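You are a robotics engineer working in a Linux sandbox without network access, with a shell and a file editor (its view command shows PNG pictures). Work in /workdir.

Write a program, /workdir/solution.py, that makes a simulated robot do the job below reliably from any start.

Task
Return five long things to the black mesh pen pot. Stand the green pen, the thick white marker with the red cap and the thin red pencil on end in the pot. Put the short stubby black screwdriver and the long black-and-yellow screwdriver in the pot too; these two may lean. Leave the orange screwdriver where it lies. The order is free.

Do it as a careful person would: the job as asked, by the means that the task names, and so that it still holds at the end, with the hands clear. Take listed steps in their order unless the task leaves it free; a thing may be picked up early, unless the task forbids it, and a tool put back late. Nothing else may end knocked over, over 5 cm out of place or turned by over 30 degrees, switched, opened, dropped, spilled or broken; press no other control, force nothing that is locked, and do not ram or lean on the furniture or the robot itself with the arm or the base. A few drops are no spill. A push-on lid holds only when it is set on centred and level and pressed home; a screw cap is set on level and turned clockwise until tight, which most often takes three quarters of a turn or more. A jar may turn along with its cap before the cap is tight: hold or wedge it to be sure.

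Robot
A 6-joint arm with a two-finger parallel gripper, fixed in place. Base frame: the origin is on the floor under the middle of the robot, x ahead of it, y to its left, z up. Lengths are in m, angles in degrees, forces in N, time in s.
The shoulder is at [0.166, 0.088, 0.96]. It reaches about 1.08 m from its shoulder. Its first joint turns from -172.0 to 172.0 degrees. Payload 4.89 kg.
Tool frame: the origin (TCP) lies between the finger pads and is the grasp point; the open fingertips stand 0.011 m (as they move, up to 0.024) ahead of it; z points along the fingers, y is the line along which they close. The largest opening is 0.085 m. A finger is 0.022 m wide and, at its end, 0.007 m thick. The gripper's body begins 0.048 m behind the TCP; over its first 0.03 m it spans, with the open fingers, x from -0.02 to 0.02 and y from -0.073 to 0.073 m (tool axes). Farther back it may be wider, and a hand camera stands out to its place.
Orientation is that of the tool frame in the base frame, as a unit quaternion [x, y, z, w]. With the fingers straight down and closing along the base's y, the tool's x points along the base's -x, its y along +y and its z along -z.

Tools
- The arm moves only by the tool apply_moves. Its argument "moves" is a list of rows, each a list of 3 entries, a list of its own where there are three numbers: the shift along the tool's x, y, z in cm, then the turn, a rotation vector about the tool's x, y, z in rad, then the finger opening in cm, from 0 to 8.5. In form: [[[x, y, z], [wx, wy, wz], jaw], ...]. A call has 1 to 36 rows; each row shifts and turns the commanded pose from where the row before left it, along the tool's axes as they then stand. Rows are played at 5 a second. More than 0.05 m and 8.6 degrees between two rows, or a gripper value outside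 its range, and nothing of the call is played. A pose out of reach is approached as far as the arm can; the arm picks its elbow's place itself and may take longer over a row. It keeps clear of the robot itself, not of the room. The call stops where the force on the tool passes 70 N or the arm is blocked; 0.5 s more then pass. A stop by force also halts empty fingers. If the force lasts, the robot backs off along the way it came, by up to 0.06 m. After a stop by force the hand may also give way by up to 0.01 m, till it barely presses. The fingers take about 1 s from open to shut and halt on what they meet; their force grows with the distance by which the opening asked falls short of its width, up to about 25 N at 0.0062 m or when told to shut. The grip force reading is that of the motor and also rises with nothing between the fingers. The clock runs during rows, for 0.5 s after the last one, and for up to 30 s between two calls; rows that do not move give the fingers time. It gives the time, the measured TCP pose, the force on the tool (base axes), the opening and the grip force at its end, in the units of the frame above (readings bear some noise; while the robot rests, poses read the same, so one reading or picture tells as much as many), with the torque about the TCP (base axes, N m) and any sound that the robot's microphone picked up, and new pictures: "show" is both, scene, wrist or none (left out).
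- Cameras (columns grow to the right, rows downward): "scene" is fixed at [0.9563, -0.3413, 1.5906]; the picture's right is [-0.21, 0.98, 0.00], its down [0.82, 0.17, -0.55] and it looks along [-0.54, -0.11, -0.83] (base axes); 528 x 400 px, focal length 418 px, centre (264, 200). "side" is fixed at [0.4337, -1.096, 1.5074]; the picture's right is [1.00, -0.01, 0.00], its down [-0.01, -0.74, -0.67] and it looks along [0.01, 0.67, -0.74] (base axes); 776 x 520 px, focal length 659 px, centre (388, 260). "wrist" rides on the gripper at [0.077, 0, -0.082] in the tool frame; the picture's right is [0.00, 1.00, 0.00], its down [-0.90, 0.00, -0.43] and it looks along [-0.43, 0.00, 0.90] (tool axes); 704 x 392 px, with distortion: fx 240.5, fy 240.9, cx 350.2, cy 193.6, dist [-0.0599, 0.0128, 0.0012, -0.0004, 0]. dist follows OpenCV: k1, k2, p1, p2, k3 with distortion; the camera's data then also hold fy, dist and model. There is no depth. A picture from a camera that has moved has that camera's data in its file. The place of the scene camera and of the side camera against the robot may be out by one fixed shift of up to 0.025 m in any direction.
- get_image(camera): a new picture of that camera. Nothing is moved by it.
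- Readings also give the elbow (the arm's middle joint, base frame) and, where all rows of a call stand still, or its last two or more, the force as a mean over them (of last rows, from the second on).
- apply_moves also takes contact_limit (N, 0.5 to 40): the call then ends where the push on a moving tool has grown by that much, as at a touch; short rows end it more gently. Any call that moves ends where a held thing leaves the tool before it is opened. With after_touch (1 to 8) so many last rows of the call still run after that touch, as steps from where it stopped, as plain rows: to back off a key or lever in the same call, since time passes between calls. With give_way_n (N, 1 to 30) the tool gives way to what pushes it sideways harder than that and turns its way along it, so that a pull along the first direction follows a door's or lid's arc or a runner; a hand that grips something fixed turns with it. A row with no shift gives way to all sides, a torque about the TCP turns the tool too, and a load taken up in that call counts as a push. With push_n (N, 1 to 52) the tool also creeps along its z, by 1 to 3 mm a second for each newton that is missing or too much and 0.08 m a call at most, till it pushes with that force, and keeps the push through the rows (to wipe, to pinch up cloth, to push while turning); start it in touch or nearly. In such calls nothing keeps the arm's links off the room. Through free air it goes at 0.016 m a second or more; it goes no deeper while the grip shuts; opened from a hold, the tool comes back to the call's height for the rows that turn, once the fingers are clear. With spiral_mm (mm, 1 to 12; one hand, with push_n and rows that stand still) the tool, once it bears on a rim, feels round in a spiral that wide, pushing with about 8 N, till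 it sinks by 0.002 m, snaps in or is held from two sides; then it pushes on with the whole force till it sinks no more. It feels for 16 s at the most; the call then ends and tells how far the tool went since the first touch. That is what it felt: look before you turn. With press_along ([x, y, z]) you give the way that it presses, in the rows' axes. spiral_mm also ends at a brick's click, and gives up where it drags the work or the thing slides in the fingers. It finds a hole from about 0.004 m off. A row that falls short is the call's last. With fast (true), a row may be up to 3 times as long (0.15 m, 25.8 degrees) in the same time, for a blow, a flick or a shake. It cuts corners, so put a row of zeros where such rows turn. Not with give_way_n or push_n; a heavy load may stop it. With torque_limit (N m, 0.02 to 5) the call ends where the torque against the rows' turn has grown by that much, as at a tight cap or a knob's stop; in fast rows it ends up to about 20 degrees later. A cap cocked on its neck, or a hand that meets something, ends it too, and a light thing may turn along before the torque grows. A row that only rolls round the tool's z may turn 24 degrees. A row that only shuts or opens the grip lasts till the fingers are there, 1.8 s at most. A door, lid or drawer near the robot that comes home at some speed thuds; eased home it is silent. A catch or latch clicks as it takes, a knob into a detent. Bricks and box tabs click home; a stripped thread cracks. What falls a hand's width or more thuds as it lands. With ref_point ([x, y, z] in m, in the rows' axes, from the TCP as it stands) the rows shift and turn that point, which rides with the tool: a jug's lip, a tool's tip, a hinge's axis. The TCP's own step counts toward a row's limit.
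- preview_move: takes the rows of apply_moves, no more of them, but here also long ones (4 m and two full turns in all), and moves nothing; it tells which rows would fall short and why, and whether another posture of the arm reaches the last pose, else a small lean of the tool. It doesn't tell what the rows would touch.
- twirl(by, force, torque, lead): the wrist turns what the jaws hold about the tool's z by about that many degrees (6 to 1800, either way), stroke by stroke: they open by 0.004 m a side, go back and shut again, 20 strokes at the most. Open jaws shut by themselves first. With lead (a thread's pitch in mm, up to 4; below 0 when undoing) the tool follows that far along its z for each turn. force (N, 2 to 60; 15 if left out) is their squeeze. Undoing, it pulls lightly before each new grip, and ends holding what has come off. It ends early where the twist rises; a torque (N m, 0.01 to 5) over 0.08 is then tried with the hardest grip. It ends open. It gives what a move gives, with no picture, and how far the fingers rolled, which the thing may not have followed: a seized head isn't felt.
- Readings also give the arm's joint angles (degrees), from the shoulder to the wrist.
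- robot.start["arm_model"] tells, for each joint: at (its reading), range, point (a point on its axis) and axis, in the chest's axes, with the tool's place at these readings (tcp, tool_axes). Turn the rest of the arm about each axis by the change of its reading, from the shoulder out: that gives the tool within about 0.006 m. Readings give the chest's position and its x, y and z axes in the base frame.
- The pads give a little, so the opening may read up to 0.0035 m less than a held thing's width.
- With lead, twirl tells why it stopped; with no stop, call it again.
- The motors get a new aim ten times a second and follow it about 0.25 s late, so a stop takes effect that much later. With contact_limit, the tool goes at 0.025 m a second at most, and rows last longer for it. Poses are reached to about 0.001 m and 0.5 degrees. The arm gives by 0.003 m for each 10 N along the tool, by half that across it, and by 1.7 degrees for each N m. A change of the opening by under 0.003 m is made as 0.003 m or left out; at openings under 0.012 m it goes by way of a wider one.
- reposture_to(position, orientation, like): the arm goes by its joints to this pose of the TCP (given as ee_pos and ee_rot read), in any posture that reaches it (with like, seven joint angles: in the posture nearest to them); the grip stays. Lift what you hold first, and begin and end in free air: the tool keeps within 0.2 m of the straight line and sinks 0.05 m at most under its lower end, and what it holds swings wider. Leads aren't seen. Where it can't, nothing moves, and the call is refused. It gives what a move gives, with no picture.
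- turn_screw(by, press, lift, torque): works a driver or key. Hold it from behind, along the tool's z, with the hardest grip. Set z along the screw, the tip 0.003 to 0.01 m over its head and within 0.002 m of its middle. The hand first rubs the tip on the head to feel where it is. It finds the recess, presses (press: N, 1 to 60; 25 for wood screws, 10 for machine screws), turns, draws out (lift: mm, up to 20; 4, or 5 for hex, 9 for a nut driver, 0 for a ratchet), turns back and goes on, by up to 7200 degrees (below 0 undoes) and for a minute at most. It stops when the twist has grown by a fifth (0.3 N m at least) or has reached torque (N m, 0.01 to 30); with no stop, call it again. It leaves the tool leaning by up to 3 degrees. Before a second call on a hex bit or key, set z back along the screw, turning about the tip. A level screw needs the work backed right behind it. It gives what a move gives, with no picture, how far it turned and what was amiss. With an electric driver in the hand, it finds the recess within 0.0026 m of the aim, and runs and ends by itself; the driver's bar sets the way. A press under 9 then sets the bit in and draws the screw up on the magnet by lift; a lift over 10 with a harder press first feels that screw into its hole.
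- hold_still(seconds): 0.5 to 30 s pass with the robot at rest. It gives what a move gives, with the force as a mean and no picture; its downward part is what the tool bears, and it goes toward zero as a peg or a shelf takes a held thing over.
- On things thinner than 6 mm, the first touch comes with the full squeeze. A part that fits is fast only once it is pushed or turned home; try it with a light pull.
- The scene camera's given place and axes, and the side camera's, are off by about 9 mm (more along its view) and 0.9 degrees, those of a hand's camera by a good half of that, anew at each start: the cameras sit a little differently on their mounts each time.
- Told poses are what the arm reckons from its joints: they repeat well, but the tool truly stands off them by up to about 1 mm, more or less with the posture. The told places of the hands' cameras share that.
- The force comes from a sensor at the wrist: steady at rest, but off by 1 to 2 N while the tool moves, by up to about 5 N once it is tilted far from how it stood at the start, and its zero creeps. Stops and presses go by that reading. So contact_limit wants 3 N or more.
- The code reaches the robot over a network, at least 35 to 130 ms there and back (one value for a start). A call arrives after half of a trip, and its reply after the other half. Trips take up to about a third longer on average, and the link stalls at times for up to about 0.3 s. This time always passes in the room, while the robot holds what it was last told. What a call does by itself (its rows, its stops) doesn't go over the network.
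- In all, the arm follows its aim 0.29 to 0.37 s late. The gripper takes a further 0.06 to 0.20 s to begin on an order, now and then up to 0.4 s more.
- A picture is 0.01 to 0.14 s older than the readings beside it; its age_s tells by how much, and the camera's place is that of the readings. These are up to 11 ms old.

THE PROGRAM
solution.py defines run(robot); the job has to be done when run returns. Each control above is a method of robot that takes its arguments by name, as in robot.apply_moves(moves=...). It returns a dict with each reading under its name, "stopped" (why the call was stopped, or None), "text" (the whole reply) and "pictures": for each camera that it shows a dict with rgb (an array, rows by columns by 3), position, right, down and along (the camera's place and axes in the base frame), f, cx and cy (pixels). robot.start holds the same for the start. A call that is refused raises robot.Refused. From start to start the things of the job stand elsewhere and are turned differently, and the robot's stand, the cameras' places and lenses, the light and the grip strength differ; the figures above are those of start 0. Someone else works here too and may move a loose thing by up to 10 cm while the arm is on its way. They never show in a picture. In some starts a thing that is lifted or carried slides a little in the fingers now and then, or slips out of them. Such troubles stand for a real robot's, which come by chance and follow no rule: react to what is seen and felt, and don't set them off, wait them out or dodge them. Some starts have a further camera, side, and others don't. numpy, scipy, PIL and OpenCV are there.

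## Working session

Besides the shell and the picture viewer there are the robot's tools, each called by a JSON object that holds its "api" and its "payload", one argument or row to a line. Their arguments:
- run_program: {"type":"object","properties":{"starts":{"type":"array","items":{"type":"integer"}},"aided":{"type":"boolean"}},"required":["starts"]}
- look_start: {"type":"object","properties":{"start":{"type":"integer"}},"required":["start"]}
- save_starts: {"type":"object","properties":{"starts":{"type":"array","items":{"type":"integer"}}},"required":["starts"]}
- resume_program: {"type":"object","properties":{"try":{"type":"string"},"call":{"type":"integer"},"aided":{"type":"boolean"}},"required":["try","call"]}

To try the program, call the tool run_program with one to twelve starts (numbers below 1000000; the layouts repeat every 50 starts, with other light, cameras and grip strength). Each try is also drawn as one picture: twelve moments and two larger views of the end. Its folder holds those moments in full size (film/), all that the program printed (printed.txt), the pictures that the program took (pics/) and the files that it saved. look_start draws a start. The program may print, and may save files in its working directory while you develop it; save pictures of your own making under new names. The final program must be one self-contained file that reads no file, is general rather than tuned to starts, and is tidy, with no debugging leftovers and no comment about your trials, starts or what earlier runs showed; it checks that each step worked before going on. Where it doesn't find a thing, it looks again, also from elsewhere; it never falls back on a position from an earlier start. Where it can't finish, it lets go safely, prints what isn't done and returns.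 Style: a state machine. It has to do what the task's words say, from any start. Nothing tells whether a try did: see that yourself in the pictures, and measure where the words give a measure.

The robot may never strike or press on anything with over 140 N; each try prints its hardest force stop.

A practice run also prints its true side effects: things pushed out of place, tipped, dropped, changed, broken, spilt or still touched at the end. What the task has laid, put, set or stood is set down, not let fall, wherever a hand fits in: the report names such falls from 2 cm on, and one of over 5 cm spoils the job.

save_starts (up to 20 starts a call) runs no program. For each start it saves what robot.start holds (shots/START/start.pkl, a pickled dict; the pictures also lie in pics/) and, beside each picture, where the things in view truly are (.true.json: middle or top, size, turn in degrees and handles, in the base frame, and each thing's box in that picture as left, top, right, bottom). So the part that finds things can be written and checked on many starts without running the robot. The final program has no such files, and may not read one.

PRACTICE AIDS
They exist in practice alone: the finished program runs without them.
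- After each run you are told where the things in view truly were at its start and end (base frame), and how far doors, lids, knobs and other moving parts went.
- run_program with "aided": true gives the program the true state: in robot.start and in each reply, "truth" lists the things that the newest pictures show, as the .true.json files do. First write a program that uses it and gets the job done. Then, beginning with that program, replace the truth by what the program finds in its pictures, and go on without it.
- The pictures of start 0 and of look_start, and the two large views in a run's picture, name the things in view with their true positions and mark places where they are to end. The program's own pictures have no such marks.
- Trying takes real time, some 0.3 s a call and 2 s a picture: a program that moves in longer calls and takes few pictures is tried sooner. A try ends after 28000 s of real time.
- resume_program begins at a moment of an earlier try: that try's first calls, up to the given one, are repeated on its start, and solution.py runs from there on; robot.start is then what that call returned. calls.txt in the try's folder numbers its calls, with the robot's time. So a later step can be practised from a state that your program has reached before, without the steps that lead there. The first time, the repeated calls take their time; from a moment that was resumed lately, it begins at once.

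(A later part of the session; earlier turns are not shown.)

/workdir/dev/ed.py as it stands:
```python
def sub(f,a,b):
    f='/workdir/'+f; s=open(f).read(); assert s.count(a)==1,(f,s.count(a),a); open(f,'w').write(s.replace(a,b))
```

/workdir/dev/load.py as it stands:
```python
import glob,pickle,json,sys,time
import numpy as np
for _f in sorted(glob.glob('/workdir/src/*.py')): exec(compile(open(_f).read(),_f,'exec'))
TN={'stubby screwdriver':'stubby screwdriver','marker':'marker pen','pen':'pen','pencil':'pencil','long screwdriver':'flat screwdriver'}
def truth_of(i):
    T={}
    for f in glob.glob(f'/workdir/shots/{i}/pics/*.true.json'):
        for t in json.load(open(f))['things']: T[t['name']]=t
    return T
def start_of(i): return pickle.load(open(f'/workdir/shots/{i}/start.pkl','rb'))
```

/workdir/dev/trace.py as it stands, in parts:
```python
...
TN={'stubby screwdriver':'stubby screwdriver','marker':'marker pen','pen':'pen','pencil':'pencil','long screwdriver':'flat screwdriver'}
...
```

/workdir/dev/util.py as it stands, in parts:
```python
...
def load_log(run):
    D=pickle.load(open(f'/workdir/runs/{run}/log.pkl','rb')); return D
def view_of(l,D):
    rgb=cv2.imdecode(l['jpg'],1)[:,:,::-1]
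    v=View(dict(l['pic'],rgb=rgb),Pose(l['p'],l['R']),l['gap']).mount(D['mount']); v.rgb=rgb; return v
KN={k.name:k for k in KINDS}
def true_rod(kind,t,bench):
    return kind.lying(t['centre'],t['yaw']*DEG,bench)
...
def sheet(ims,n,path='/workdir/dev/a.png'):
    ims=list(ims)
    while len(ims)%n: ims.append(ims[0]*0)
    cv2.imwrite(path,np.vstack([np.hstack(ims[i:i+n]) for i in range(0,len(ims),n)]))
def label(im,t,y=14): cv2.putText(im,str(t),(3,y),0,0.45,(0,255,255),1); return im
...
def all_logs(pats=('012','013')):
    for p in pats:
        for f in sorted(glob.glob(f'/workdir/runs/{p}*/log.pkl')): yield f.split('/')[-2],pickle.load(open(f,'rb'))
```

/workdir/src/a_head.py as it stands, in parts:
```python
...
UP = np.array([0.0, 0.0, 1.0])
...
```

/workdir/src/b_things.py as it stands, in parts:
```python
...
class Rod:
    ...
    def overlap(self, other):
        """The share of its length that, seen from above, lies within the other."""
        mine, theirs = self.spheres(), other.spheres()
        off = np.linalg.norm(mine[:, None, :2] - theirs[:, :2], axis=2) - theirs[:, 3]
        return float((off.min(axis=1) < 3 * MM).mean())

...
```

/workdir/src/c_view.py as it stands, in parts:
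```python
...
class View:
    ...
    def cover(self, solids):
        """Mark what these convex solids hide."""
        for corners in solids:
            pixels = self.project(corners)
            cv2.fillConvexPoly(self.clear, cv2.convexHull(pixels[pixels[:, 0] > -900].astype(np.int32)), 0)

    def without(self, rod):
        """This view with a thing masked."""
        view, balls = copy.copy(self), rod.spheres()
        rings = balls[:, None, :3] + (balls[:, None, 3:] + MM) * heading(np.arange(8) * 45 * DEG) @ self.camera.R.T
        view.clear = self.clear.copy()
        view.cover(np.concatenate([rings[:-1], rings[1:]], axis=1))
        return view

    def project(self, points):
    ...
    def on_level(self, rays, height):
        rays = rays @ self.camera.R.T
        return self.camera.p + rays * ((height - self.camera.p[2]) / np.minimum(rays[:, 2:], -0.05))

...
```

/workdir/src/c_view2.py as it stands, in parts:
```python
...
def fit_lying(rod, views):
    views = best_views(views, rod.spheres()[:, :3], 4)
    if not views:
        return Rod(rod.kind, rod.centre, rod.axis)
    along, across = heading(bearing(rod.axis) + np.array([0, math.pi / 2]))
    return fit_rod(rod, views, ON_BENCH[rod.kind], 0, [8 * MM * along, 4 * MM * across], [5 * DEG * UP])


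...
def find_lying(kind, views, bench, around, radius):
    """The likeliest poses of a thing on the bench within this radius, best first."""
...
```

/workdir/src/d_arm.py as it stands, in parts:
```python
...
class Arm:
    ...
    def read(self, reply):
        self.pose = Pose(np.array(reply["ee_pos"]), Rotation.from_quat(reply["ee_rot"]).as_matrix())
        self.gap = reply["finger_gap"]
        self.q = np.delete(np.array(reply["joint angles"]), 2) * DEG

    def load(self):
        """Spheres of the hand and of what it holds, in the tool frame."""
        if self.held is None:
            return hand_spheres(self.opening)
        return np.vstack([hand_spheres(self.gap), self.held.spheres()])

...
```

```bash
cd /workdir && cat src/g_eyes.py dev/trace.py
```

```text
# ---------------------------------------------------------------- looking about

THING_SEEN = 0.44
PLAINLY_SEEN = 0.6
STILL_SEEN = 0.38
POTTED_SEEN = {STUBBY: 0.25, MARKER: 0.3, PEN: 0.18, PENCIL: 0.26, DRIVER: 0.22}
POT_SEEN = 0.28
POT_GLIMPSED = 0.2
NEARBY = STRAY + 0.04


class Eyes:
    """Takes pictures with the hand camera, and keeps the room up to date from them."""

    def __init__(self, robot, arm, room):
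        self.robot, self.arm, self.room = robot, arm, room
        self.lens = arm.pose.local(robot.start["pictures"]["wrist"]["position"])
        self.mount = np.zeros(6)

    def snap(self):
        """A picture from where the hand is, with what it holds masked."""
        arm = self.arm
        view = View(self.robot.get_image(camera="wrist")["pictures"]["wrist"], arm.pose, arm.gap).mount(self.mount)
        return view if arm.held is None else view.without(arm.held.moved(arm.pose))

    def swing_to(self, pose):
        goal = self.arm.kin.joints(pose)
        if goal is None:
            raise Trouble("a pose is out of reach")
        self.arm.follow(self.room.swing(self.arm.q, goal, self.arm.load()))

    def look(self, target, distance, twist=0, slant=0):
        """Views (one, or none if the arm can't get there) of a spot, along a bearing and slope given in degrees."""
        outward = bearing(target - self.arm.kin.base)
        for tilt, share in itertools.product(np.arange(slant, 56, 10) * DEG, (1, 0.5, 0)):
            ahead = heading(outward + share * twist * DEG)
            sight = math.sin(tilt) * ahead - math.cos(tilt) * UP
            R = axes_from(sight, -ahead - math.tan(tilt) * UP) @ turn([0, 8 * DEG, 0])
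            pose = Pose(target - distance * sight - R @ self.lens, R)
            pose = pose.shifted(max(0, -self.room.headroom(place_spheres(self.arm.load(), pose))) * UP)
            if self.room.arm_fits(pose):
                with contextlib.suppress(FellShort):
                    self.swing_to(pose)
                return [self.snap()]
        return []

    def look_round(self, centre, radius, count, distance=0.36, slant=0):
        """Views of spots on a circle."""
        first = bearing(centre - self.arm.kin.base) + math.pi / count
        spots = centre + radius * heading(first + np.arange(count) * math.tau / count)
        return [view for i, spot in enumerate(spots) for view in self.look(spot, distance, (-45, 45)[i % 2], slant)]

    def from_afar(self, kinds):
        """Rough places of these coloured things, and the bench's middle, from the fixed cameras."""
        views = [View(self.robot.get_image(camera=name)["pictures"][name])
                 for name in self.robot.start["pictures"] if name != "wrist"]
        aim = views[0].on_level(np.array([[0.0, 0.0, 1.0]]), self.room.bench)[0]
        places = []
        for kind in kinds:
            fits = [rod for view in views for rod in find_lying(kind, [view], self.room.bench, aim, 0.6)[:1]]
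            places += [rod.centre for rod in sorted(fits, key=lambda rod: -rod.score)[:1] if rod.score > THING_SEEN]
        return places, aim

    def locate(self, kind, views, around, radius, least=THING_SEEN):
        """Look for a lying thing in these views. Returns whether it was found."""
        room = self.room
        others = [rod for other, rod in room.lying.items() if other is not kind]
        company = [rod.centre for other, rod in room.last_seen.items() if other is not kind] + [around]

        def worth(rod):
            if room.pot_gap(rod.spheres()) < -8 * MM or any(rod.overlap(other) > 0.3 for other in others):
                return 0
            nearest = min((math.dist(rod.centre, spot) for spot in company), default=0)
            return rod.score - 0.1 * room.doubts(rod) - (0 if kind.bands else 0.5 * max(nearest - 0.25, 0))

        rods = [rod for rod in find_lying(kind, views, room.bench, around, radius) if worth(rod) > least]
        if rods:
            room.note_lying(max(rods, key=worth))
        return bool(rods)

    def track(self, rod, views):
        """Find a lying thing again, where it was or nearby. Returns whether it was found."""
        again = fit_lying(rod, views)
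        found = self.locate(rod.kind, views, rod.centre, NEARBY)
        if again.apart(rod) < 0.012 and again.score > (self.room.lying[rod.kind].score - 0.05 if found else STILL_SEEN):
            self.room.note_lying(again)
            return True
        return found

    def track_potted(self, views):
        """Find how the things in the pot stand, the thick ones first. Returns those that don't show."""
        potted = self.room.potted
        for kind in filter(potted.get, (DRIVER, MARKER, PENCIL, PEN, STUBBY)):
            if kind is not STUBBY or len(potted) == 1 or potted[kind].score == 0:  # later it is hidden by the rest
                potted[kind] = fit_potted(potted[kind], views, self.room.pot)
            if kind in (DRIVER, MARKER):
                views = [view.without(potted[kind]) for view in views]
        return [rod for kind, rod in potted.items() if rod.score < POTTED_SEEN[kind]]

    def locate_pot(self, views, around, radius):
        place, score = find_pot(views, self.room.bench, around, radius)
        unmoved = self.room.pot is not None and math.dist(place, self.room.pot) < 0.01
        self.room.pot_found = score > (POT_GLIMPSED if unmoved else POT_SEEN)
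        if self.room.pot_found:
            self.room.note_pot(place)
        return self.room.pot_found

    def pot_strayed(self):
        """Whether a picture from where the hand is shows that the pot has left its place."""
        view, pot = self.snap(), self.room.pot
        nudges = level_grid((-4 * MM,) * 2, (5 * MM,) * 2, 0, 2 * MM).reshape(-1, 3)
        return view.sees(pot + RING_POINTS) > 0.3 and pot_score([view], pot + nudges, FINE).max() < POT_GLIMPSED




# ---- development tracing (not part of the final program)
import pickle, time, traceback
TN={'stubby screwdriver':'stubby screwdriver','marker':'marker pen','pen':'pen','pencil':'pencil','long screwdriver':'flat screwdriver'}
SHORT={STUBBY:'stub',MARKER:'mark',PEN:'pen',PENCIL:'pncl',DRIVER:'drvr'}
class Spy:
    def __init__(s,robot): s.r=robot; s.T={t['name']:t for t in robot.start.get('truth',[])}; s.fresh=set(); s.t=0; s.n=0; s.log=[]; s.state=''
    def __getattr__(s,k): return getattr(s.r,k)
    def apply_moves(s,**k):
        s.n+=1; r=s.r.apply_moves(**k); s.t=r['time']
        if r['stopped'] and 'contact_limit' in k: s.touch(r)
        if r.get('sound'): s.say('SOUND %s'%r['sound'])
        return r
    def get_image(s,**k):
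        s.n+=1; r=s.r.get_image(**k); s.fresh={t['name'] for t in r.get('truth',[])}; s.T.update({t['name']:t for t in r.get('truth',[])}); s.pic=r['pictures'][k['camera']]; return r
    def say(s,x): LOGF.write('%4d %5.0f %-8s %s\n'%(s.n,s.t,s.state,x)); LOGF.flush()
def true_lean(t):
    L=t['size'][0]; h=t['foot_top_z'][1]-t['foot_top_z'][0]
    return max(abs(90-t['tilt']),math.acos(min(h/L,1))/DEG)
def run(robot):
    global LOGF
    LOGF=open('trace.txt','w'); spy=Spy(robot); job=Job(spy); room=job.room; eyes=job.eyes; arm=job.arm
    def err(rod):
        t=spy.T.get(TN[rod.kind.name])
        if t is None or t['name'] not in spy.fresh: return ''
        e=(rod.centre-t['centre'])*1000; side=unit(np.cross(UP,rod.axis))
        return 'err %.0f %.0f %.0f yaw %.0f'%(e@rod.axis,e@side,e@np.cross(rod.axis,side),(bearing(rod.axis)/DEG-t['yaw']+180)%360-180)
    def touch(r):
        pose=Pose(np.array(r['ee_pos']),Rotation.from_quat(r['ee_rot']).as_matrix())
        if spy.state=='insert': spy.say('  touch foot %s F %s'%(np.round((arm.held.moved(pose).at(job.grip.end*job.kind.half)-room.pot-POT_FLOOR*UP)*1000),r['contact_force']))
        elif spy.state=='take' and job.kind in room.lying: spy.say('  touch dz %.1f F %s'%((pose.p[2]-job.grip.pose(room.lying[job.kind],room.bench).p[2])*1000,r['contact_force']))
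        else: spy.say('  touch z %.0f F %s'%((pose.p[2]-room.bench)*1000,r['contact_force']))
    spy.touch=touch; g0=globals(); g0['MAX_TROUBLES']=24
    def wrap_state(name):
        f=getattr(job,name)
        def g():
            spy.state=name
            try: n=f()
            except Exception as e:
                spy.say('TROUBLE %s %r gap %.1f at %s'%(job.kind and SHORT[job.kind],e,arm.gap*1000,arm.pose.p.round(3))); raise
            if name=='survey': spy.say('bench %.4f mount %s'%(room.bench,np.round(eyes.mount*1000,1)))
            if name=='approach': spy.say('%s end %d slant %.0f potting %d -> %s'%(SHORT[job.kind],job.grip.end,job.grip.slant/DEG,job.grip.potting,n.__name__))
            if name in('take','straighten'): spy.say('slant %.0f place %.0f '%(job.grip.slant/DEG,job.grip.place/MM)+'gap %.1f'%(arm.gap*1000))
            if name=='carry' and job.slot:
                ah=bearing(room.pot-arm.kin.base)-8*DEG; spy.say('slot r %.0f az %.0f hand %.0f -> %s'%(job.slot.radius*1000,(job.slot.angle-ah)/DEG,(job.slot.hand-ah)/DEG,n.__name__))
            if name=='insert': spy.say('-> %s'%n.__name__)
            if name=='verify':
                ah=bearing(room.pot-arm.kin.base)-8*DEG
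                for k,r in room.potted.items():
                    t=spy.T.get(TN[k.name]); spy.say('  %s %.2f lean %.0f az %.0f %s %s'%(SHORT[k],r.score,r.lean()/DEG,((bearing(r.axis*np.sign(r.axis[2]))-ah)/DEG+180)%360-180,err(r),'true %.0f'%true_lean(t) if t else ''))
            return n
        g.__name__=name; setattr(job,name,g)
    for name in STATES: wrap_state(name)
    f_loc=eyes.locate
    def locate(kind,views,around,radius,*a):
        ok=f_loc(kind,views,around,radius,*a); r=room.lying.get(kind)
        spy.say('locate %s %s'%(SHORT[kind],'%.2f %s %s'%(r.score,r.centre[:2].round(3),err(r)) if ok else 'NO %s'%[round(x.score,2) for x in find_lying(kind,views,room.bench,around,radius)[:3]]))
        t=spy.T.get(TN[kind.name])
        if CHEAT and kind is STUBBY and t and t['name'] in spy.fresh|{spy.state=='survey' and t['name']}:
            r=kind.lying(t['centre'],t['yaw']*DEG,room.bench)
            if np.linalg.norm((r.centre-around)[:2])<radius: room.note_lying(r); return True
        return ok
    eyes.locate=locate
    f_tr=eyes.track
    def track(rod,views):
        ok=f_tr(rod,views); r=room.lying.get(rod.kind); t=spy.T.get(TN[rod.kind.name])
        if CHEAT and rod.kind is STUBBY and t and t['name'] in spy.fresh: room.note_lying(STUBBY.lying(t['centre'],t['yaw']*DEG,room.bench)); return True
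        return ok
    eyes.track=track
    g_=globals(); f_fit=g_['fit_pot']; last=[]
    def fit_pot2(*a): r=f_fit(*a); last.append(r); return r
    g_['fit_pot']=fit_pot2
    for nm in ('locate_pot','pot_strayed'):
        def h(*a,f=getattr(eyes,nm),nm=nm):
            last.clear(); ok=f(*a); p,sc=max(last or [(room.pot,0)],key=lambda r:r[1]); t=spy.T.get('pen pot')
            spy.say('%s %s %.2f %s'%(nm,'ok' if ok==(nm=='locate_pot') else 'NO',sc,'err %s'%np.round((p-t['centre'])[:2]*1000) if t else p[:2].round(3)))
            return ok
        setattr(eyes,nm,h)
    if DROPS:
        rs=np.random.default_rng(int(robot.start['pictures']['wrist']['rgb'].sum())%1000); todo=[KINDS[i] for i in rs.choice(5,DROPS,replace=False)]; f_ps=eyes.pot_strayed
        def ps():
            r=f_ps()
            if job.kind in todo:
                todo.remove(job.kind); spy.say('TEST DROP %s'%SHORT[job.kind])
                robot.apply_moves(moves=[[[0,0,0],[0,0,0],arm.gap*100+1.5]]); arm.set_opening(0)
            return r
        eyes.pot_strayed=ps
    f_snap=eyes.snap
    def snap():
        before=arm.held; v=f_snap()
        spy.log.append(dict(n=spy.n,state=spy.state,kind=job.kind and job.kind.name,jpg=cv2.imencode('.png',spy.pic['rgb'][:,:,::-1])[1],pic={k:x for k,x in spy.pic.items() if k!='rgb'},p=arm.pose.p,R=arm.pose.R,gap=arm.gap,truth={k:spy.T[k] for k in spy.fresh},
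            before=before and (before.centre,before.axis),held=arm.held and (arm.held.centre,arm.held.axis),pot=room.pot,potted={k.name:(r.centre,r.axis) for k,r in room.potted.items()},end=job.grip and job.grip.end))
        return v
    eyes.snap=snap
    try: job.run()
    except Exception: spy.say(traceback.format_exc()); raise
    finally:
        if SAVE: pickle.dump(dict(log=spy.log,mount=eyes.mount,bench=room.bench),open('log.pkl','wb'))
SAVE=True
CHEAT=False
DROPS=2
STATES=[n for n in 'survey choose search_pot search approach take lay put_back carry insert release verify recover straighten finish'.split() if hasattr(Job,n)]
```

```bash
cd /workdir && cat src/h_job.py
```

```text
# ---------------------------------------------------------------- the job

MAX_TRIES = 16
MAX_TROUBLES = 40
MAX_LEAN = 22 * DEG
FIRST_LOOKS, FURTHER_LOOKS = ((-60, 40), (0, 5), (60, 40)), ((100, 35), (0, 45), (-100, 35))  # bearings and slopes


class Job:
    """The state machine. Each state is a method that returns the next state, or None at the end."""

    def __init__(self, robot):
        self.robot = robot
        self.arm = Arm(robot)
        self.room = Room(self.arm.kin)
        self.eyes = Eyes(robot, self.arm, self.room)
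        self.centre = None  # of the part of the bench where the job is
        self.kind = self.grip = self.slot = self.laid = None
        self.tries = dict.fromkeys(KINDS, 0)
        self.troubles = 0
        self.unchecked = False  # the pot has been worked in since the last look into it
        self.put_off = set()  # things that wait till another has been taken
        self.missed = []  # grips that have come up empty
        self.blocked = []  # feet in the pot, from its middle, that didn't reach the bottom

    def run(self):
        state = self.choose
        while state is not None:
            try:
                state = state()
            except (Trouble, self.robot.Refused) as trouble:
                print(f"{state.__name__}: {trouble}")
                self.troubles += 1
                state = self.recover if self.troubles < MAX_TROUBLES + 5 else None
        for kind in KINDS:
            if kind not in self.room.potted:
                print(f"Not done: the {kind.name} is not in the pot.")
            elif self.room.potted[kind].score < POTTED_SEEN[kind]:
                print(f"Not sure: the {kind.name} went into the pot, but shows neither there nor on the bench.")
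            elif self.leans(kind):
                print(f"Not done: the {kind.name} leans by {self.room.potted[kind].lean() / DEG:.0f} degrees.")

    def leans(self, kind):
        rod = self.room.potted[kind]
        return kind in STANDING and rod.score > POTTED_SEEN[kind] and rod.lean() > MAX_LEAN

    def choose(self):
        """Decide what comes next."""
        room, holding = self.room, self.arm.held is not None
        if self.troubles >= MAX_TROUBLES:
            return self.put_back if holding else None
        if self.centre is None:
            return self.survey
        if not room.pot_found:
            return self.search_pot
        if holding:
            return self.carry if self.grip.potting and len(self.blocked) < 4 else self.put_back
        if self.unchecked:
            return self.verify
        todo = [kind for kind in KINDS if (kind not in room.potted or self.leans(kind)) and self.tries[kind] < MAX_TRIES]
        if not todo:
            return None
        if self.put_off.issuperset(todo):
            self.put_off.clear()
        self.kind = next(kind for kind in todo if kind not in self.put_off)
        self.tries[self.kind] += 1
        if self.kind in room.potted:
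            return self.straighten
        return self.approach if self.kind in room.lying else self.search

    # -------- finding

    def survey(self):
        """Look the bench over, calibrate the hand camera on its mottled top, and find the pot and the things."""
        room, eyes = self.room, self.eyes
        places, aim = eyes.from_afar([kind for kind in KINDS if kind.bands])
        centre = (np.min(places, axis=0) + np.max(places, axis=0)) / 2 if len(places) > 2 else aim
        centre[2] = room.bench
        views = eyes.look_round(centre, 0.25, 6)
        for twist, slant in ((-80, 30), (0, 0), (80, 30)):
            views += eyes.look(centre, 0.3, twist, slant)
        eyes.mount, room.bench = calibrate(views, room.bench)
        self.centre = np.append(centre[:2], room.bench)
        eyes.locate_pot(views, centre, 0.52)
        for kind in reversed(KINDS):
            eyes.locate(kind, views, centre, 0.55)
        return self.choose

    def sweeps(self, hints):
        """Ever wider looks: yields the views, and the middle and radius of what they show."""
        for spot in hints:
            spot = np.append(spot[:2], self.room.bench)
            yield self.eyes.look_round(spot, 0.06, 2, 0.32), spot, 0.3
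        yield self.eyes.look_round(self.centre, 0.25, 7), self.centre, 0.55
        yield self.eyes.look_round(self.centre, 0.3, 9, 0.3, 15), self.centre, 0.6

    def search_pot(self):
        hints = [] if self.room.pot is None else [self.room.pot]
        if not any(self.eyes.locate_pot(*sweep) for sweep in self.sweeps(hints)):
            print("The pen pot is nowhere to be seen.")
            self.troubles = MAX_TROUBLES
        return self.choose

    def search(self):
        """Look for the thing on the bench, then in the pot, where it may have fallen."""
        kind, room = self.kind, self.room
        hints = [room.last_seen[kind].centre] if kind in room.last_seen else []
        hints += self.eyes.from_afar([kind])[0] if kind.bands else []
        if any(self.eyes.locate(kind, *sweep) for sweep in self.sweeps(hints)):
            return self.approach
        views = self.look_into_pot(FIRST_LOOKS)
        inside = max((fit_potted(Rod(kind, room.pot + kind.half * UP, way * UP), views, room.pot) for way in (1, -1)),
                     key=lambda rod: rod.score)
        if inside.score > POTTED_SEEN[kind] + 0.1:
            room.potted[kind] = inside
        else:
            print(f"The {kind.name} is nowhere to be seen.")
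            self.tries[kind] += MAX_TRIES // 4
            self.put_off.add(kind)
            room.lookalikes[kind].clear()
        return self.choose

    # -------- taking

    def plan_grip(self):
        """Choose a grip for the pot if there is one, else one to lay the thing better."""
        room, rod = self.room, self.room.lying[self.kind]
        grips = sorted(potting_grips(self.kind) + moving_grips(self.kind),
                       key=lambda grip: (sum(grip.like(other) for other in self.missed) // 2, not grip.potting))
        for margin, grip in itertools.product((5 * MM, 0), grips):
            if grip.fits(room, rod, margin):
                self.grip, self.laid = grip, None if grip.potting else plan_lay(room, rod, grip)
                if grip.potting or self.laid:
                    return grip.pose(rod, room.bench)
        if room.doubts(rod):
            self.put_off.add(self.kind)
        room.doubt(self.kind)
        raise Trouble(f"there is no way to take the {self.kind.name}")

    def approach(self):
        """Come down over the thing in two steps, finding it anew at each."""
        arm, room, kind = self.arm, self.room, self.kind
        pose = self.plan_grip()
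        arm.opening = self.grip.opening
        self.eyes.swing_to(room.above(pose, arm.load()))
        for rise in (HOVER, 0):
            if not self.eyes.track(room.lying[kind], [self.eyes.snap()]):
                room.doubt(kind)
                raise Trouble(f"the {kind.name} is not where it was seen")
            pose = self.grip.pose(room.lying[kind], room.bench)
            over = Pose(np.append(pose.p[:2], arm.pose.p[2]), pose.R)
            distance, angle = arm.pose.apart(over)
            if distance > 0.015 or angle > 12 * DEG or not self.grip.fits(room, room.lying[kind], 0):
                return self.recover
            arm.straight(over)
            if rise and arm.straight(pose.shifted(rise * UP), touch=6):
                self.missed.append(self.grip)
                raise Trouble("the hand met something on its way down")
        return self.take

    def take(self):
        """Feel for the bench with the fingertips, shut them just above it and lift."""
        arm, room, kind = self.arm, self.room, self.kind
        pose = self.grip.pose(room.lying[kind], room.bench)
        seen = room.lying[kind].seen_from(pose)
        self.missed.append(self.grip)
        if arm.straight(pose.shifted(6 * MM * UP), touch=5) or arm.straight(pose.shifted(-6 * MM * UP), MM, touch=3):
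            pose = pose.shifted(max(arm.pose.p[2] + 1.5 * MM - pose.p[2], -3 * MM) * UP)
        arm.straight(pose)
        room.doubt(kind)
        self.shut_on(seen)
        arm.straight(plan_lift(room, arm.pose, arm.load(), kind))
        return self.carry if self.grip.potting else self.lay

    def straighten(self):
        """Take a thing that leans too far by its top, and draw it out of the pot to stand it anew."""
        arm, room, rod = self.arm, self.room, self.room.potted[self.kind]
        self.tries[self.kind] += 1
        plan = plan_regrip(room, rod)
        if plan is None:
            self.put_off.add(self.kind)
            raise Trouble(f"there is no way to take the {self.kind.name} where it stands")
        self.grip, pose = plan
        arm.opening, self.unchecked = self.grip.opening, True
        self.eyes.swing_to(room.above(backed_off(pose), arm.load()))
        if arm.straight(backed_off(pose), touch=4) or arm.straight(pose, touch=3):
            raise Trouble("the hand met something on its way in")
        self.shut_on(rod.seen_from(pose))
        del room.potted[self.kind]
        arm.straight(drawn_along(pose, rod), 0.01)
        self.draw_out()
        return self.carry

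    def shut_on(self, seen):
        """Shut the fingers on a thing that was seen here in the tool frame; they bring it to their middle."""
        self.arm.set_opening(0)
        if not self.gripping():
            raise Trouble(f"the fingers missed the {self.kind.name}")
        self.arm.held = Rod(self.kind, seen.centre * [1, 0, 1], unit(seen.axis * [1, 0, 1]))
        for record in (self.room.lookalikes[self.kind], self.missed, self.blocked, self.put_off):
            record.clear()

    def gripping(self):
        return max(2 * MM, self.grip.width / 2 - 2 * MM) < self.arm.gap < self.grip.width + 6 * MM

    def draw_out(self):
        """Go straight up, as far as the arm can; a swing rises on by itself."""
        with contextlib.suppress(FellShort):
            self.arm.straight(self.room.above(self.arm.pose, self.arm.load()))

    def let_go(self):
        gap = self.arm.gap
        for spare in (4 * MM, 10 * MM):
            self.arm.set_opening(gap + spare)
        self.arm.held = None

    # -------- setting down

    def put_back(self):
        self.laid = self.room.last_seen[self.kind]
        return self.lay

    def lay(self):
        """Set the held thing down on the bench."""
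        arm, room, laid = self.arm, self.room, self.laid
        pose = pose_holding(arm.held, 0, laid.centre, laid.axis, np.cross(self.grip.end * laid.axis, UP))
        self.eyes.swing_to(room.above(pose, arm.load()))
        if not arm.straight(pose.shifted(0.008 * UP), touch=5):
            arm.straight(pose.shifted(-0.012 * UP), MM, touch=3)
        arm.straight(arm.pose.shifted(MM * UP))
        self.let_go()
        room.note_lying(laid)
        self.draw_out()
        return self.choose

    def carry(self):
        """Bring the thing near the pot, find the pot anew and choose a free part of it."""
        arm, room = self.arm, self.room
        aside = heading(bearing(room.pot - arm.kin.base) + math.pi / 2)
        aside *= math.copysign(0.07, aside @ (self.centre - room.pot))
        if not self.eyes.locate_pot(self.eyes.look(room.pot + aside, 0.3, 0, 15), room.pot, NEARBY):
            raise Trouble("the pot doesn't show where it was")
        self.slot = plan_slot(room, arm.held, self.grip, arm.gap, self.blocked)
        if self.slot is None:
            print(f"The {self.kind.name} doesn't go into the pot as it is held.")
            return self.put_back
        return self.insert

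    def slot_pose(self, height):
        return self.slot.pose(self.room.pot, self.arm.held, self.grip.end, height)

    def insert(self):
        """Lower the thing till its foot meets the pot's bottom, once the pot has shown to be still there."""
        arm, room, eyes = self.arm, self.room, self.eyes
        self.blocked.append(self.slot.radius * heading(self.slot.angle))
        self.unchecked = True
        eyes.swing_to(room.above(self.slot_pose(0.04), arm.load()))
        if not arm.straight(self.slot_pose(POT_HEIGHT + 0.012), touch=5) and not eyes.pot_strayed():
            if not arm.follow([self.slot_pose(height) for height in np.linspace(0.102, 0.006, 15)], touch=4):
                arm.straight(self.slot_pose(-0.028), MM, touch=3)
            foot = arm.held.moved(arm.pose).at(self.grip.end * self.kind.half)
            if foot[2] - room.bench - POT_FLOOR < 0.012:
                return self.release
        raise Trouble(f"the {self.kind.name} didn't get to the bottom of the pot")

    def release(self):
        arm, room = self.arm, self.room
        arm.straight(arm.pose.shifted(0.7 * MM * UP))
        room.potted[self.kind] = arm.held.moved(arm.pose)
        self.let_go()
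        arm.straight(backed_off(arm.pose), 0.01)
        self.draw_out()
        return self.verify

    # -------- checking

    def look_into_pot(self, looks):
        distance = self.room.pot_top() - self.room.bench + 0.1
        return [view for look in looks for view in self.eyes.look(self.room.pot + 0.07 * UP, distance, *look)]

    def verify(self):
        """Look into the pot from several sides. What doesn't show there is looked for on the bench."""
        room, views = self.room, []
        for looks in (FIRST_LOOKS, FURTHER_LOOKS):
            views += self.look_into_pot(looks)
            if not self.eyes.locate_pot(views, room.pot, NEARBY):
                raise Trouble("the pot doesn't show where it was")
            hidden = self.eyes.track_potted(views)
            if not hidden and not any(map(self.leans, room.potted)):
                break
        views += self.eyes.look_round(self.centre, 0.22, 5) if hidden else []
        for rod in hidden:
            if self.eyes.locate(rod.kind, views, room.pot, 0.5, THING_SEEN if rod.kind.bands else PLAINLY_SEEN):
                del room.potted[rod.kind]
        self.unchecked = False
        return self.choose

    def recover(self):
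        """Get the hand clear after a step went wrong."""
        arm, room = self.arm, self.room
        if arm.held is not None:
            arm.set_opening(0)
            if not self.gripping():
                room.last_seen[self.kind] = self.kind.lying(arm.held.moved(arm.pose).centre, 0, room.bench)
                arm.held = None
        if arm.held is None and arm.opening == 0:
            arm.set_opening(self.grip.opening)
        if room.headroom(place_spheres(arm.load(), arm.pose)) < 0:
            self.draw_out()
        return self.choose


def run(robot):
    Job(robot).run()
```

```bash
cd /workdir && ls -d */ | head -30; ls tries 2>/dev/null | tail -8; cat dev/util.py dev/brief.py dev/ed.py dev/mk.sh
```

```text
dev/
pics/
runs/
shots/
src/
start0/
exec(open('/workdir/dev/load.py').read())
def load_log(run):
    D=pickle.load(open(f'/workdir/runs/{run}/log.pkl','rb')); return D
def view_of(l,D):
    rgb=cv2.imdecode(l['jpg'],1)[:,:,::-1]
    v=View(dict(l['pic'],rgb=rgb),Pose(l['p'],l['R']),l['gap']).mount(D['mount']); v.rgb=rgb; return v
KN={k.name:k for k in KINDS}
def true_rod(kind,t,bench):
    return kind.lying(t['centre'],t['yaw']*DEG,bench)
def outline(v,rod):
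    pl=np.linspace(-rod.kind.half,rod.kind.half,96); side=unit(np.cross(rod.axis,v.camera.p-rod.centre))
    r=rod.kind.radius(pl)[:,None]
    return v.project(np.vstack([rod.at(pl)+r*side,(rod.at(pl)-r*side)[::-1]]))
def crop(v,rods,size=260,pad=1.25,gain=1.0,cols=((0,255,0),(0,0,255),(255,128,0))):
    os_=[outline(v,r) for r in rods]; a=np.vstack(os_); c=(a.min(0)+a.max(0))/2; h=max((a.max(0)-a.min(0)).max()/2*pad,20)
    s=size/(2*h); M=np.array([[s,0,size/2-s*c[0]],[0,s,size/2-s*c[1]]],float)
    im=cv2.warpAffine(np.ascontiguousarray(v.rgb[:,:,::-1]),M,(size,size),flags=cv2.INTER_CUBIC)
    im=np.clip(im*float(gain),0,255).astype(np.uint8)
    for o,col in zip(os_,cols):
        if col is not None: cv2.polylines(im,[((o*s+M[:,2])*16).astype(np.int32)],True,col,1,cv2.LINE_AA,4)
    return im
def sheet(ims,n,path='/workdir/dev/a.png'):
    ims=list(ims)
    while len(ims)%n: ims.append(ims[0]*0)
    cv2.imwrite(path,np.vstack([np.hstack(ims[i:i+n]) for i in range(0,len(ims),n)]))
def label(im,t,y=14): cv2.putText(im,str(t),(3,y),0,0.45,(0,255,255),1); return im
def strip(v,rod,L=0.11,W=0.018,res=0.2*MM,gain=1.3):
    s,w=np.meshgrid(np.arange(-L,L,res),np.arange(-W,W,res)); side=unit(np.cross(rod.axis,v.camera.p-rod.centre))
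    px=v.project(rod.at(s)+w[...,None]*side)
    im=cv2.remap(np.ascontiguousarray(v.rgb[:,:,::-1]),px,None,cv2.INTER_CUBIC); im=np.clip(im*float(gain),0,255).astype(np.uint8)
    for x in range(-100,101,10): cv2.line(im,(int((x*MM+L)/res),0),(int((x*MM+L)/res),8 if x%50 else 16),(0,255,255),1)
    return im
def all_logs(pats=('012','013')):
    for p in pats:
        for f in sorted(glob.glob(f'/workdir/runs/{p}*/log.pkl')): yield f.split('/')[-2],pickle.load(open(f,'rb'))
import sys,re,glob
for run in sys.argv[1:]:
  for f in sorted(glob.glob(f'/workdir/runs/{run}*/trace.txt')):
    L=open(f).read().split('\n'); print('==',f.split('/')[-2],L[-2][:11])
    for i,l in enumerate(L):
        if re.search('TROUBLE| NO |SOUND|Traceback|Error|-> (carry|put_back|choose|search_pot)',l) and not l[11:].startswith('take'+' '*5+'gap'):
            if 'insert   -> carry' in l: print(L[i-1][:110] if 'touch' in L[i-1] else '',end='\n' if 'touch' in L[i-1] else '')
            print(re.sub(r"Trouble\(|; the commanded pose is now the measured one|stopped in ",'',l)[:125])
def sub(f,a,b):
    f='/workdir/'+f; s=open(f).read(); assert s.count(a)==1,(f,s.count(a),a); open(f,'w').write(s.replace(a,b))
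cd /workdir; cat src/*.py dev/trace.py > solution.py; python3 -c "import ast;ast.parse(open('/workdir/solution.py').read())"
```

```bash
cd /workdir && ls runs | tail -16; cat dev/load.py; grep -v "locate_pot ok\|pot_strayed ok" runs/019_start51/trace.txt | tail -42 | cut -c1-120
```

```text
017_start32
017_start33
018_start23
018_start27
018_start34
018_start35
018_start36
018_start37
018_start38
018_start39
019_start50
019_start51
019_start52
019_start53
019_start54
019_start55
import glob,pickle,json,sys,time
import numpy as np
for _f in sorted(glob.glob('/workdir/src/*.py')): exec(compile(open(_f).read(),_f,'exec'))
TN={'stubby screwdriver':'stubby screwdriver','marker':'marker pen','pen':'pen','pencil':'pencil','long screwdriver':'flat screwdriver'}
def truth_of(i):
    T={}
    for f in glob.glob(f'/workdir/shots/{i}/pics/*.true.json'):
        for t in json.load(open(f))['things']: T[t['name']]=t
    return T
def start_of(i): return pickle.load(open(f'/workdir/shots/{i}/start.pkl','rb'))
 353   646 search   locate pen NO [0.28, 0.27, 0.24]
 371   680 search   locate pen NO [0.21, 0.2, 0.18]
 383   709 straighten slant 45 place 51 gap 7.6
 385   710 carry    slot r 14 az -135 hand 0 -> insert
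 390   723 insert     touch foot [-10.   9.   2.] F [0.3, 1.7, 0.6]
 390   723 insert   -> release
 401   738 verify     stub 0.38 lean 0 az 134 err 5 -2 3 yaw -59 true 7
 401   738 verify     mark 0.55 lean 1 az -114 err 1 1 -1 yaw -95 true 0
 401   738 verify     pen 0.41 lean 11 az -149 err -0 0 1 yaw -4 true 8
 403   744 approach locate pncl 0.82 [ 0.453 -0.322] err -1 0 -0 yaw 0
 406   749 approach locate pncl 0.87 [ 0.453 -0.322] err -1 0 -0 yaw -0
 407   750 approach pncl end -1 slant 45 potting 1 -> take
 409   755 take       touch dz -1.2 F [0.7, -0.1, 0.9]
 412   759 take     slant 45 place 50 gap 7.6
 414   762 carry    slot r 16 az 118 hand 0 -> insert
 419   776 insert     touch foot [13. 10. -0.] F [0.4, 1.1, 0.5]
 419   776 insert   -> release
 430   790 verify     stub 0.38 lean 0 az 134 err 5 -2 3 yaw -59 true 7
 430   790 verify     mark 0.48 lean 6 az -125 err 0 1 2 yaw -106 true 0
 430   790 verify     pen 0.40 lean 11 az -147 err 1 -0 1 yaw -2 true 8
 430   790 verify     pncl 0.52 lean 9 az 131 err 1 -1 -1 yaw -1 true 6
 432   797 approach locate drvr 0.70 [ 0.3   -0.574] err 1 0 -2 yaw -0
 435   806 approach locate drvr 0.65 [ 0.3   -0.574] err -0 -0 -2 yaw -0
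 436   807 approach drvr end 1 slant 45 potting 1 -> take
 438   812 take       touch dz -2.7 F [0.6, -0.1, 1.1]
 441   816 take     TROUBLE drvr Trouble('stopped in row 6: the held thing left the tool; the commanded pose is now the 
 450   828 search   locate drvr 0.72 [ 0.316 -0.575] err 1 4 -2 yaw 3
 452   831 approach locate drvr 0.65 [ 0.316 -0.575] err 1 4 -2 yaw 3
 455   838 approach locate drvr 0.65 [ 0.315 -0.575] err 2 4 -2 yaw 3
 456   840 approach drvr end 1 slant 45 potting 1 -> take
 458   845 take       touch dz -2.9 F [0.6, -0.5, 0.7]
 461   850 take     slant 45 place -52 gap 33.4
 463   853 carry    slot r 10 az 175 hand 0 -> insert
 466   859 insert   TEST DROP drvr
 468   867 insert   TROUBLE drvr Trouble('the fingers are empty') gap 0.0 at [ 0.292 -0.685  0.933]
 483   893 verify     stub 0.38 lean 0 az 134 err 5 -2 2 yaw -59 true 7
 483   893 verify     mark 0.37 lean 6 az -52 err -1 1 0 yaw 5 true 6
 483   893 verify     pen 0.39 lean 12 az -131 err -1 0 -1 yaw 14 true 8
 483   893 verify     pncl 0.47 lean 11 az 135 err -0 1 1 yaw -2 true 9
 489   905 search   locate drvr NO [0.14, 0.13, 0.12]
 503   933 search   locate drvr NO [0.19, 0.15, 0.13]
 521   967 search   locate drvr NO [0.18, 0.14, 0.13]
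```

```bash
cd /workdir && cat > dev/t_clutter.py <<'E'
exec(open('/workdir/dev/util.py').read())
import json,collections
J=['pen','marker pen','pencil','stubby screwdriver','flat screwdriver']
D=collections.defaultdict(list); far=[]
for d in sorted(glob.glob('/workdir/shots/*')):
    T={}
    for f in glob.glob(d+'/**/*.true.json',recursive=True):
        j=json.load(open(f)); 
        for t in (j if isinstance(j,list) else j.get('things',j.get('truth',[]))): T[t['name']]=t
    P=[T[n]['centre'][:2] for n in J if n in T and n!='stubby screwdriver']
    if len(P)<3: continue
    c=(np.min(P,0)+np.max(P,0))/2
    far.append(max(np.linalg.norm(np.array(T[n]['centre'][:2])-c) for n in J if n in T))
    for n,t in T.items():
        if 'centre' in t and 'foot_top_z' in t: D[n].append((np.linalg.norm(np.array(t['centre'][:2])-c),t['foot_top_z'][1]-.75))
print(np.round(np.percentile(far,[0,50,90,100]),2),len(far))
for n,v in D.items():
    v=np.array(v); print('%-28s n %2d dist %.2f %.2f %.2f  h %.3f'%(n,len(v),v[:,0].min(),np.median(v[:,0]),v[:,0].max(),v[:,1].max()))
E
python3 dev/t_clutter.py
```

```text
[0.21 0.26 0.38 0.42] 40
pen                          n 40 dist 0.07 0.24 0.32  h 0.010
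pen pot                      n 40 dist 0.13 0.30 0.44  h 0.098
marker pen                   n 40 dist 0.00 0.14 0.27  h 0.018
pencil                       n 40 dist 0.02 0.13 0.27  h 0.008
stubby screwdriver           n 40 dist 0.05 0.21 0.42  h 0.033
flat screwdriver             n 40 dist 0.14 0.26 0.32  h 0.031
memory card                  n  2 dist 0.23 0.24 0.25  h 0.002
nut                          n 11 dist 0.54 0.63 0.70  h 0.022
steel parts dish             n  9 dist 0.55 0.62 0.69  h 0.042
parts scale                  n 11 dist 0.38 0.46 0.50  h 0.018
mug                          n  1 dist 0.75 0.75 0.75  h 0.095
lid                          n  1 dist 0.83 0.83 0.83  h 0.216
water bottle                 n  1 dist 0.83 0.83 0.83  h 0.213
```

```bash
cd /workdir && cat > dev/t_change.py <<'E'
exec(open('/workdir/dev/util.py').read())
import collections
out=collections.defaultdict(list)
for run,D in all_logs(sys.argv[1:]):
    L=D['log']; bench=D['bench']; sv=[view_of(l,D) for l in L if l['state']=='survey']
    T0={}
    for l in L:
        if l['state']=='survey': T0.update(l['truth'])
    c=np.mean([v.on_level(np.array([[0,0,1.]]),bench)[0] for v in sv],axis=0)
    groups=[];last=None
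    for l in L:
        if l['state']=='search':
            if last is None or l['n']-last>3 or len(groups[-1])>=7: groups.append([])
            groups[-1].append(l); last=l['n']
    seen=collections.Counter()
    for g in groups:
        kind=KN[g[0]['kind']]; seen[kind]+=1
        if seen[kind]>3 or TN[kind.name] not in T0: continue
        vs=[view_of(l,D) for l in g]; T={}
        for l in g: T.update(l['truth'])
        r0=true_rod(kind,T0[TN[kind.name]],bench); bare=[v.without(r0) for v in sv]
        t=T.get(TN[kind.name]); tr=t and true_rod(kind,t,bench)
        for r in find_lying(kind,vs,bench,c,0.55):
            ok=bool(tr and t['centre'][2]<0.775 and np.linalg.norm((r.centre-tr.centre)[:2])<0.012 and r.axis@tr.axis>.9)
            if tr and not ok and r.overlap(tr)>.2: continue
            if ok or r.score>.38: out[kind.name,ok].append((r.score,fit_lying(r,bare).score))
for k,v in sorted(out.items()): print(k,len(v),' '.join('%.2f/%.2f'%x for x in sorted(v,reverse=not k[1])[:22]))
E
timeout 570 python3 dev/t_change.py 017 018 019
```

```text
Traceback (most recent call last):
  File "/workdir/dev/t_change.py", line 21, in <module>
    r0=true_rod(kind,T0[TN[kind.name]],bench); bare=[v.without(r0) for v in sv]
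                                                     ~~~~~~~~~^^^^
  File "/workdir/src/c_view.py", line 51, in without
    view.cover(np.concatenate([rings[:-1], rings[1:]], axis=1))
    ~~~~~~~~~~^^^^^^^^^^^^^^^^^^^^^^^^^^^^^^^^^^^^^^^^^^^^^^^^^
  File "/workdir/src/c_view.py", line 44, in cover
    cv2.fillConvexPoly(self.clear, cv2.convexHull(pixels[pixels[:, 0] > -900].astype(np.int32)), 0)
    ~~~~~~~~~~~~~~~~~~^^^^^^^^^^^^^^^^^^^^^^^^^^^^^^^^^^^^^^^^^^^^^^^^^^^^^^^^^^^^^^^^^^^^^^^^^^^^^
cv2.error: OpenCV(4.12.0) /io/opencv/modules/imgproc/src/drawing.cpp:2404: error: (-215:Assertion failed) points.checkVector(2, CV_32S) >= 0 in function 'fillConvexPoly'
```

```bash
cd /workdir && python3 - <<'E'
exec(open('dev/ed.py').read())
sub('src/c_view.py','''            pixels = self.project(corners)
            cv2.fillConvexPoly(self.clear, cv2.convexHull(pixels[pixels[:, 0] > -900].astype(np.int32)), 0)
''','''            pixels = self.project(corners)
            pixels = pixels[pixels[:, 0] > -900].astype(np.int32)
            if len(pixels):
                cv2.fillConvexPoly(self.clear, cv2.convexHull(pixels), 0)
''')
E
timeout 570 python3 dev/t_change.py 017 018 019
```

```text
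('long screwdriver', True) 4 0.49/0.00 0.72/0.00 0.84/0.43 0.85/0.00
('marker', False) 18 0.51/0.50 0.50/0.52 0.48/0.54 0.48/0.52 0.48/0.38 0.46/0.49 0.46/0.34 0.45/0.48 0.44/0.49 0.44/0.49 0.43/0.07 0.43/0.40 0.42/0.38 0.40/0.38 0.39/0.29 0.39/0.36 0.39/0.38 0.38/0.43
('marker', True) 7 0.62/0.12 0.73/0.10 0.83/0.06 0.83/0.05 0.85/0.06 0.87/0.05 0.87/0.04
('pen', True) 7 0.64/0.02 0.66/0.00 0.67/0.01 0.68/0.27 0.69/0.02 0.70/0.03 0.70/0.01
('pencil', False) 8 0.49/0.09 0.48/0.08 0.47/0.10 0.44/0.11 0.44/0.11 0.39/0.12 0.39/0.09 0.38/0.11
('pencil', True) 10 0.75/0.00 0.76/0.04 0.77/0.04 0.82/0.23 0.85/0.04 0.86/0.41 0.86/0.43 0.87/0.43 0.88/0.04 0.89/0.04
('stubby screwdriver', False) 24 0.61/0.55 0.57/0.55 0.56/0.36 0.55/0.54 0.55/0.41 0.54/0.39 0.52/0.36 0.51/0.39 0.49/0.33 0.49/0.40 0.49/0.42 0.45/0.38 0.45/0.39 0.44/0.41 0.43/0.41 0.42/0.26 0.42/0.35 0.41/0.41 0.41/0.35 0.41/0.41 0.39/0.33 0.38/0.37
('stubby screwdriver', True) 7 0.56/0.10 0.62/0.06 0.69/0.00 0.72/0.14 0.76/0.22 0.82/0.09 0.85/0.21
```

```bash
cd /workdir && grep -n "straighten\|verify\|DROP" runs/019_start55/trace.txt | grep -v "locate_pot ok\|stub\|mark" | cut -c1-135 | head -40; cat dev/ends.py
```

```text
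82: 221   471 verify     pen 0.41 lean 9 az 164 err -0 1 1 yaw 8 true 8
101: 268   548 verify     pen 0.35 lean 10 az 169 err 0 -0 -1 yaw 1 true 7
102: 268   548 verify     pncl 0.65 lean 10 az 142 err 2 1 -0 yaw -1 true 6
111: 284   586 insert   TEST DROP drvr
116: 301   619 verify     pen 0.46 lean 28 az -32 err -0 1 0 yaw -1 true 29
117: 301   619 verify     pncl 0.74 lean 31 az 5 err 1 1 2 yaw 1 true 27
118: 305   638 straighten TROUBLE pen Trouble('the fingers missed the pen') gap 20.1 at [ 0.313 -0.741  0.89 ]
122: 319   663 verify     pen 0.53 lean 28 az -29 err 0 1 1 yaw -1 true 29
123: 319   663 verify     pncl 0.74 lean 32 az 5 err 1 0 2 yaw 1 true 29
124: 323   683 straighten TROUBLE pen Trouble('the fingers missed the pen') gap 17.1 at [ 0.312 -0.743  0.889]
128: 337   710 verify     pen 0.53 lean 28 az -28 err 2 2 2 yaw -1 true 29
129: 337   710 verify     pncl 0.74 lean 32 az 6 err 1 1 1 yaw 1 true 29
130: 341   730 straighten TROUBLE pen Trouble('the fingers missed the pen') gap 16.0 at [ 0.314 -0.744  0.891]
134: 355   755 verify     pen 0.54 lean 28 az -26 err 2 1 2 yaw 1 true 29
135: 355   755 verify     pncl 0.74 lean 32 az 6 err 1 1 1 yaw 1 true 29
136: 359   776 straighten TROUBLE pen Trouble('the fingers missed the pen') gap 16.3 at [ 0.315 -0.744  0.892]
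140: 373   801 verify     pen 0.54 lean 28 az -27 err 1 1 1 yaw 0 true 29
141: 373   801 verify     pncl 0.74 lean 32 az 6 err 1 -0 2 yaw 1 true 29
142: 377   822 straighten TROUBLE pen Trouble('the fingers missed the pen') gap 20.1 at [ 0.314 -0.741  0.884]
146: 391   846 verify     pen 0.57 lean 28 az -22 err 1 1 1 yaw -0 true 29
147: 391   846 verify     pncl 0.73 lean 32 az 6 err 1 -0 2 yaw 1 true 28
148: 395   867 straighten TROUBLE pen Trouble('the fingers missed the pen') gap 16.7 at [ 0.314 -0.746  0.89 ]
152: 409   892 verify     pen 0.57 lean 28 az -21 err 1 1 2 yaw -0 true 29
153: 409   892 verify     pncl 0.74 lean 31 az 9 err 1 1 2 yaw 2 true 28
154: 413   912 straighten TROUBLE pen Trouble('the fingers missed the pen') gap 18.2 at [ 0.316 -0.744  0.883]
158: 427   937 verify     pen 0.55 lean 28 az -19 err 1 1 2 yaw -1 true 29
159: 427   937 verify     pncl 0.75 lean 31 az 11 err 2 1 2 yaw 1 true 28
160: 431   958 straighten TROUBLE pen Trouble('the fingers missed the pen') gap 18.2 at [ 0.318 -0.745  0.884]
164: 445   982 verify     pen 0.55 lean 28 az -17 err 1 1 2 yaw -0 true 29
165: 445   982 verify     pncl 0.74 lean 31 az 15 err 2 1 2 yaw 1 true 27
166: 451  1006 straighten slant 45 place 61 gap 7.2
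180: 483  1064 verify     pen 0.44 lean 26 az -15 err 1 2 1 yaw -4 true 25
181: 483  1064 verify     pncl 0.65 lean 6 az 163 err 2 -0 -2 yaw -1 true 1
exec(open('/workdir/dev/util.py').read())
ims=[]
for run in sys.argv[1:]:
  for f in sorted(glob.glob(f'/workdir/runs/{run}*/log.pkl')):
    D=pickle.load(open(f,'rb')); ls=[l for l in D['log'] if l['state'] in('verify','finish')][-2:]
    for l in ls:
        v=view_of(l,D); c=v.project(l['pot']+0.1*UP); x,y=int(np.clip(c[0]-100,0,504)),int(np.clip(c[1]-125,0,162))
        ims.append(label(np.clip(v.rgb[y:y+230,x:x+200,::-1]*1.3,0,255).astype(np.uint8).copy(),f.split('/')[-2][4:]))
sheet(ims,6)
```

```bash
cd /workdir && cat > dev/t_show.py <<'E'
exec(open('/workdir/dev/util.py').read())
D=load_log(sys.argv[1]); lo,hi=int(sys.argv[2]),int(sys.argv[3]); ims=[]
for l in D['log']:
    if lo<=l['n']<=hi:
        v=view_of(l,D); c=v.project(l['pot']+0.11*UP); x,y=int(np.clip(c[0]-110,0,484)),int(np.clip(c[1]-120,0,172))
        ims.append(label(cv2.resize(np.clip(v.rgb[y:y+220,x:x+220,::-1]*1.3,0,255).astype(np.uint8),(330,330),interpolation=cv2.INTER_CUBIC),l['n']))
sheet(ims[:6],3)
E
python3 dev/t_show.py 019_start55 286 301
```

```text
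(no output)
```

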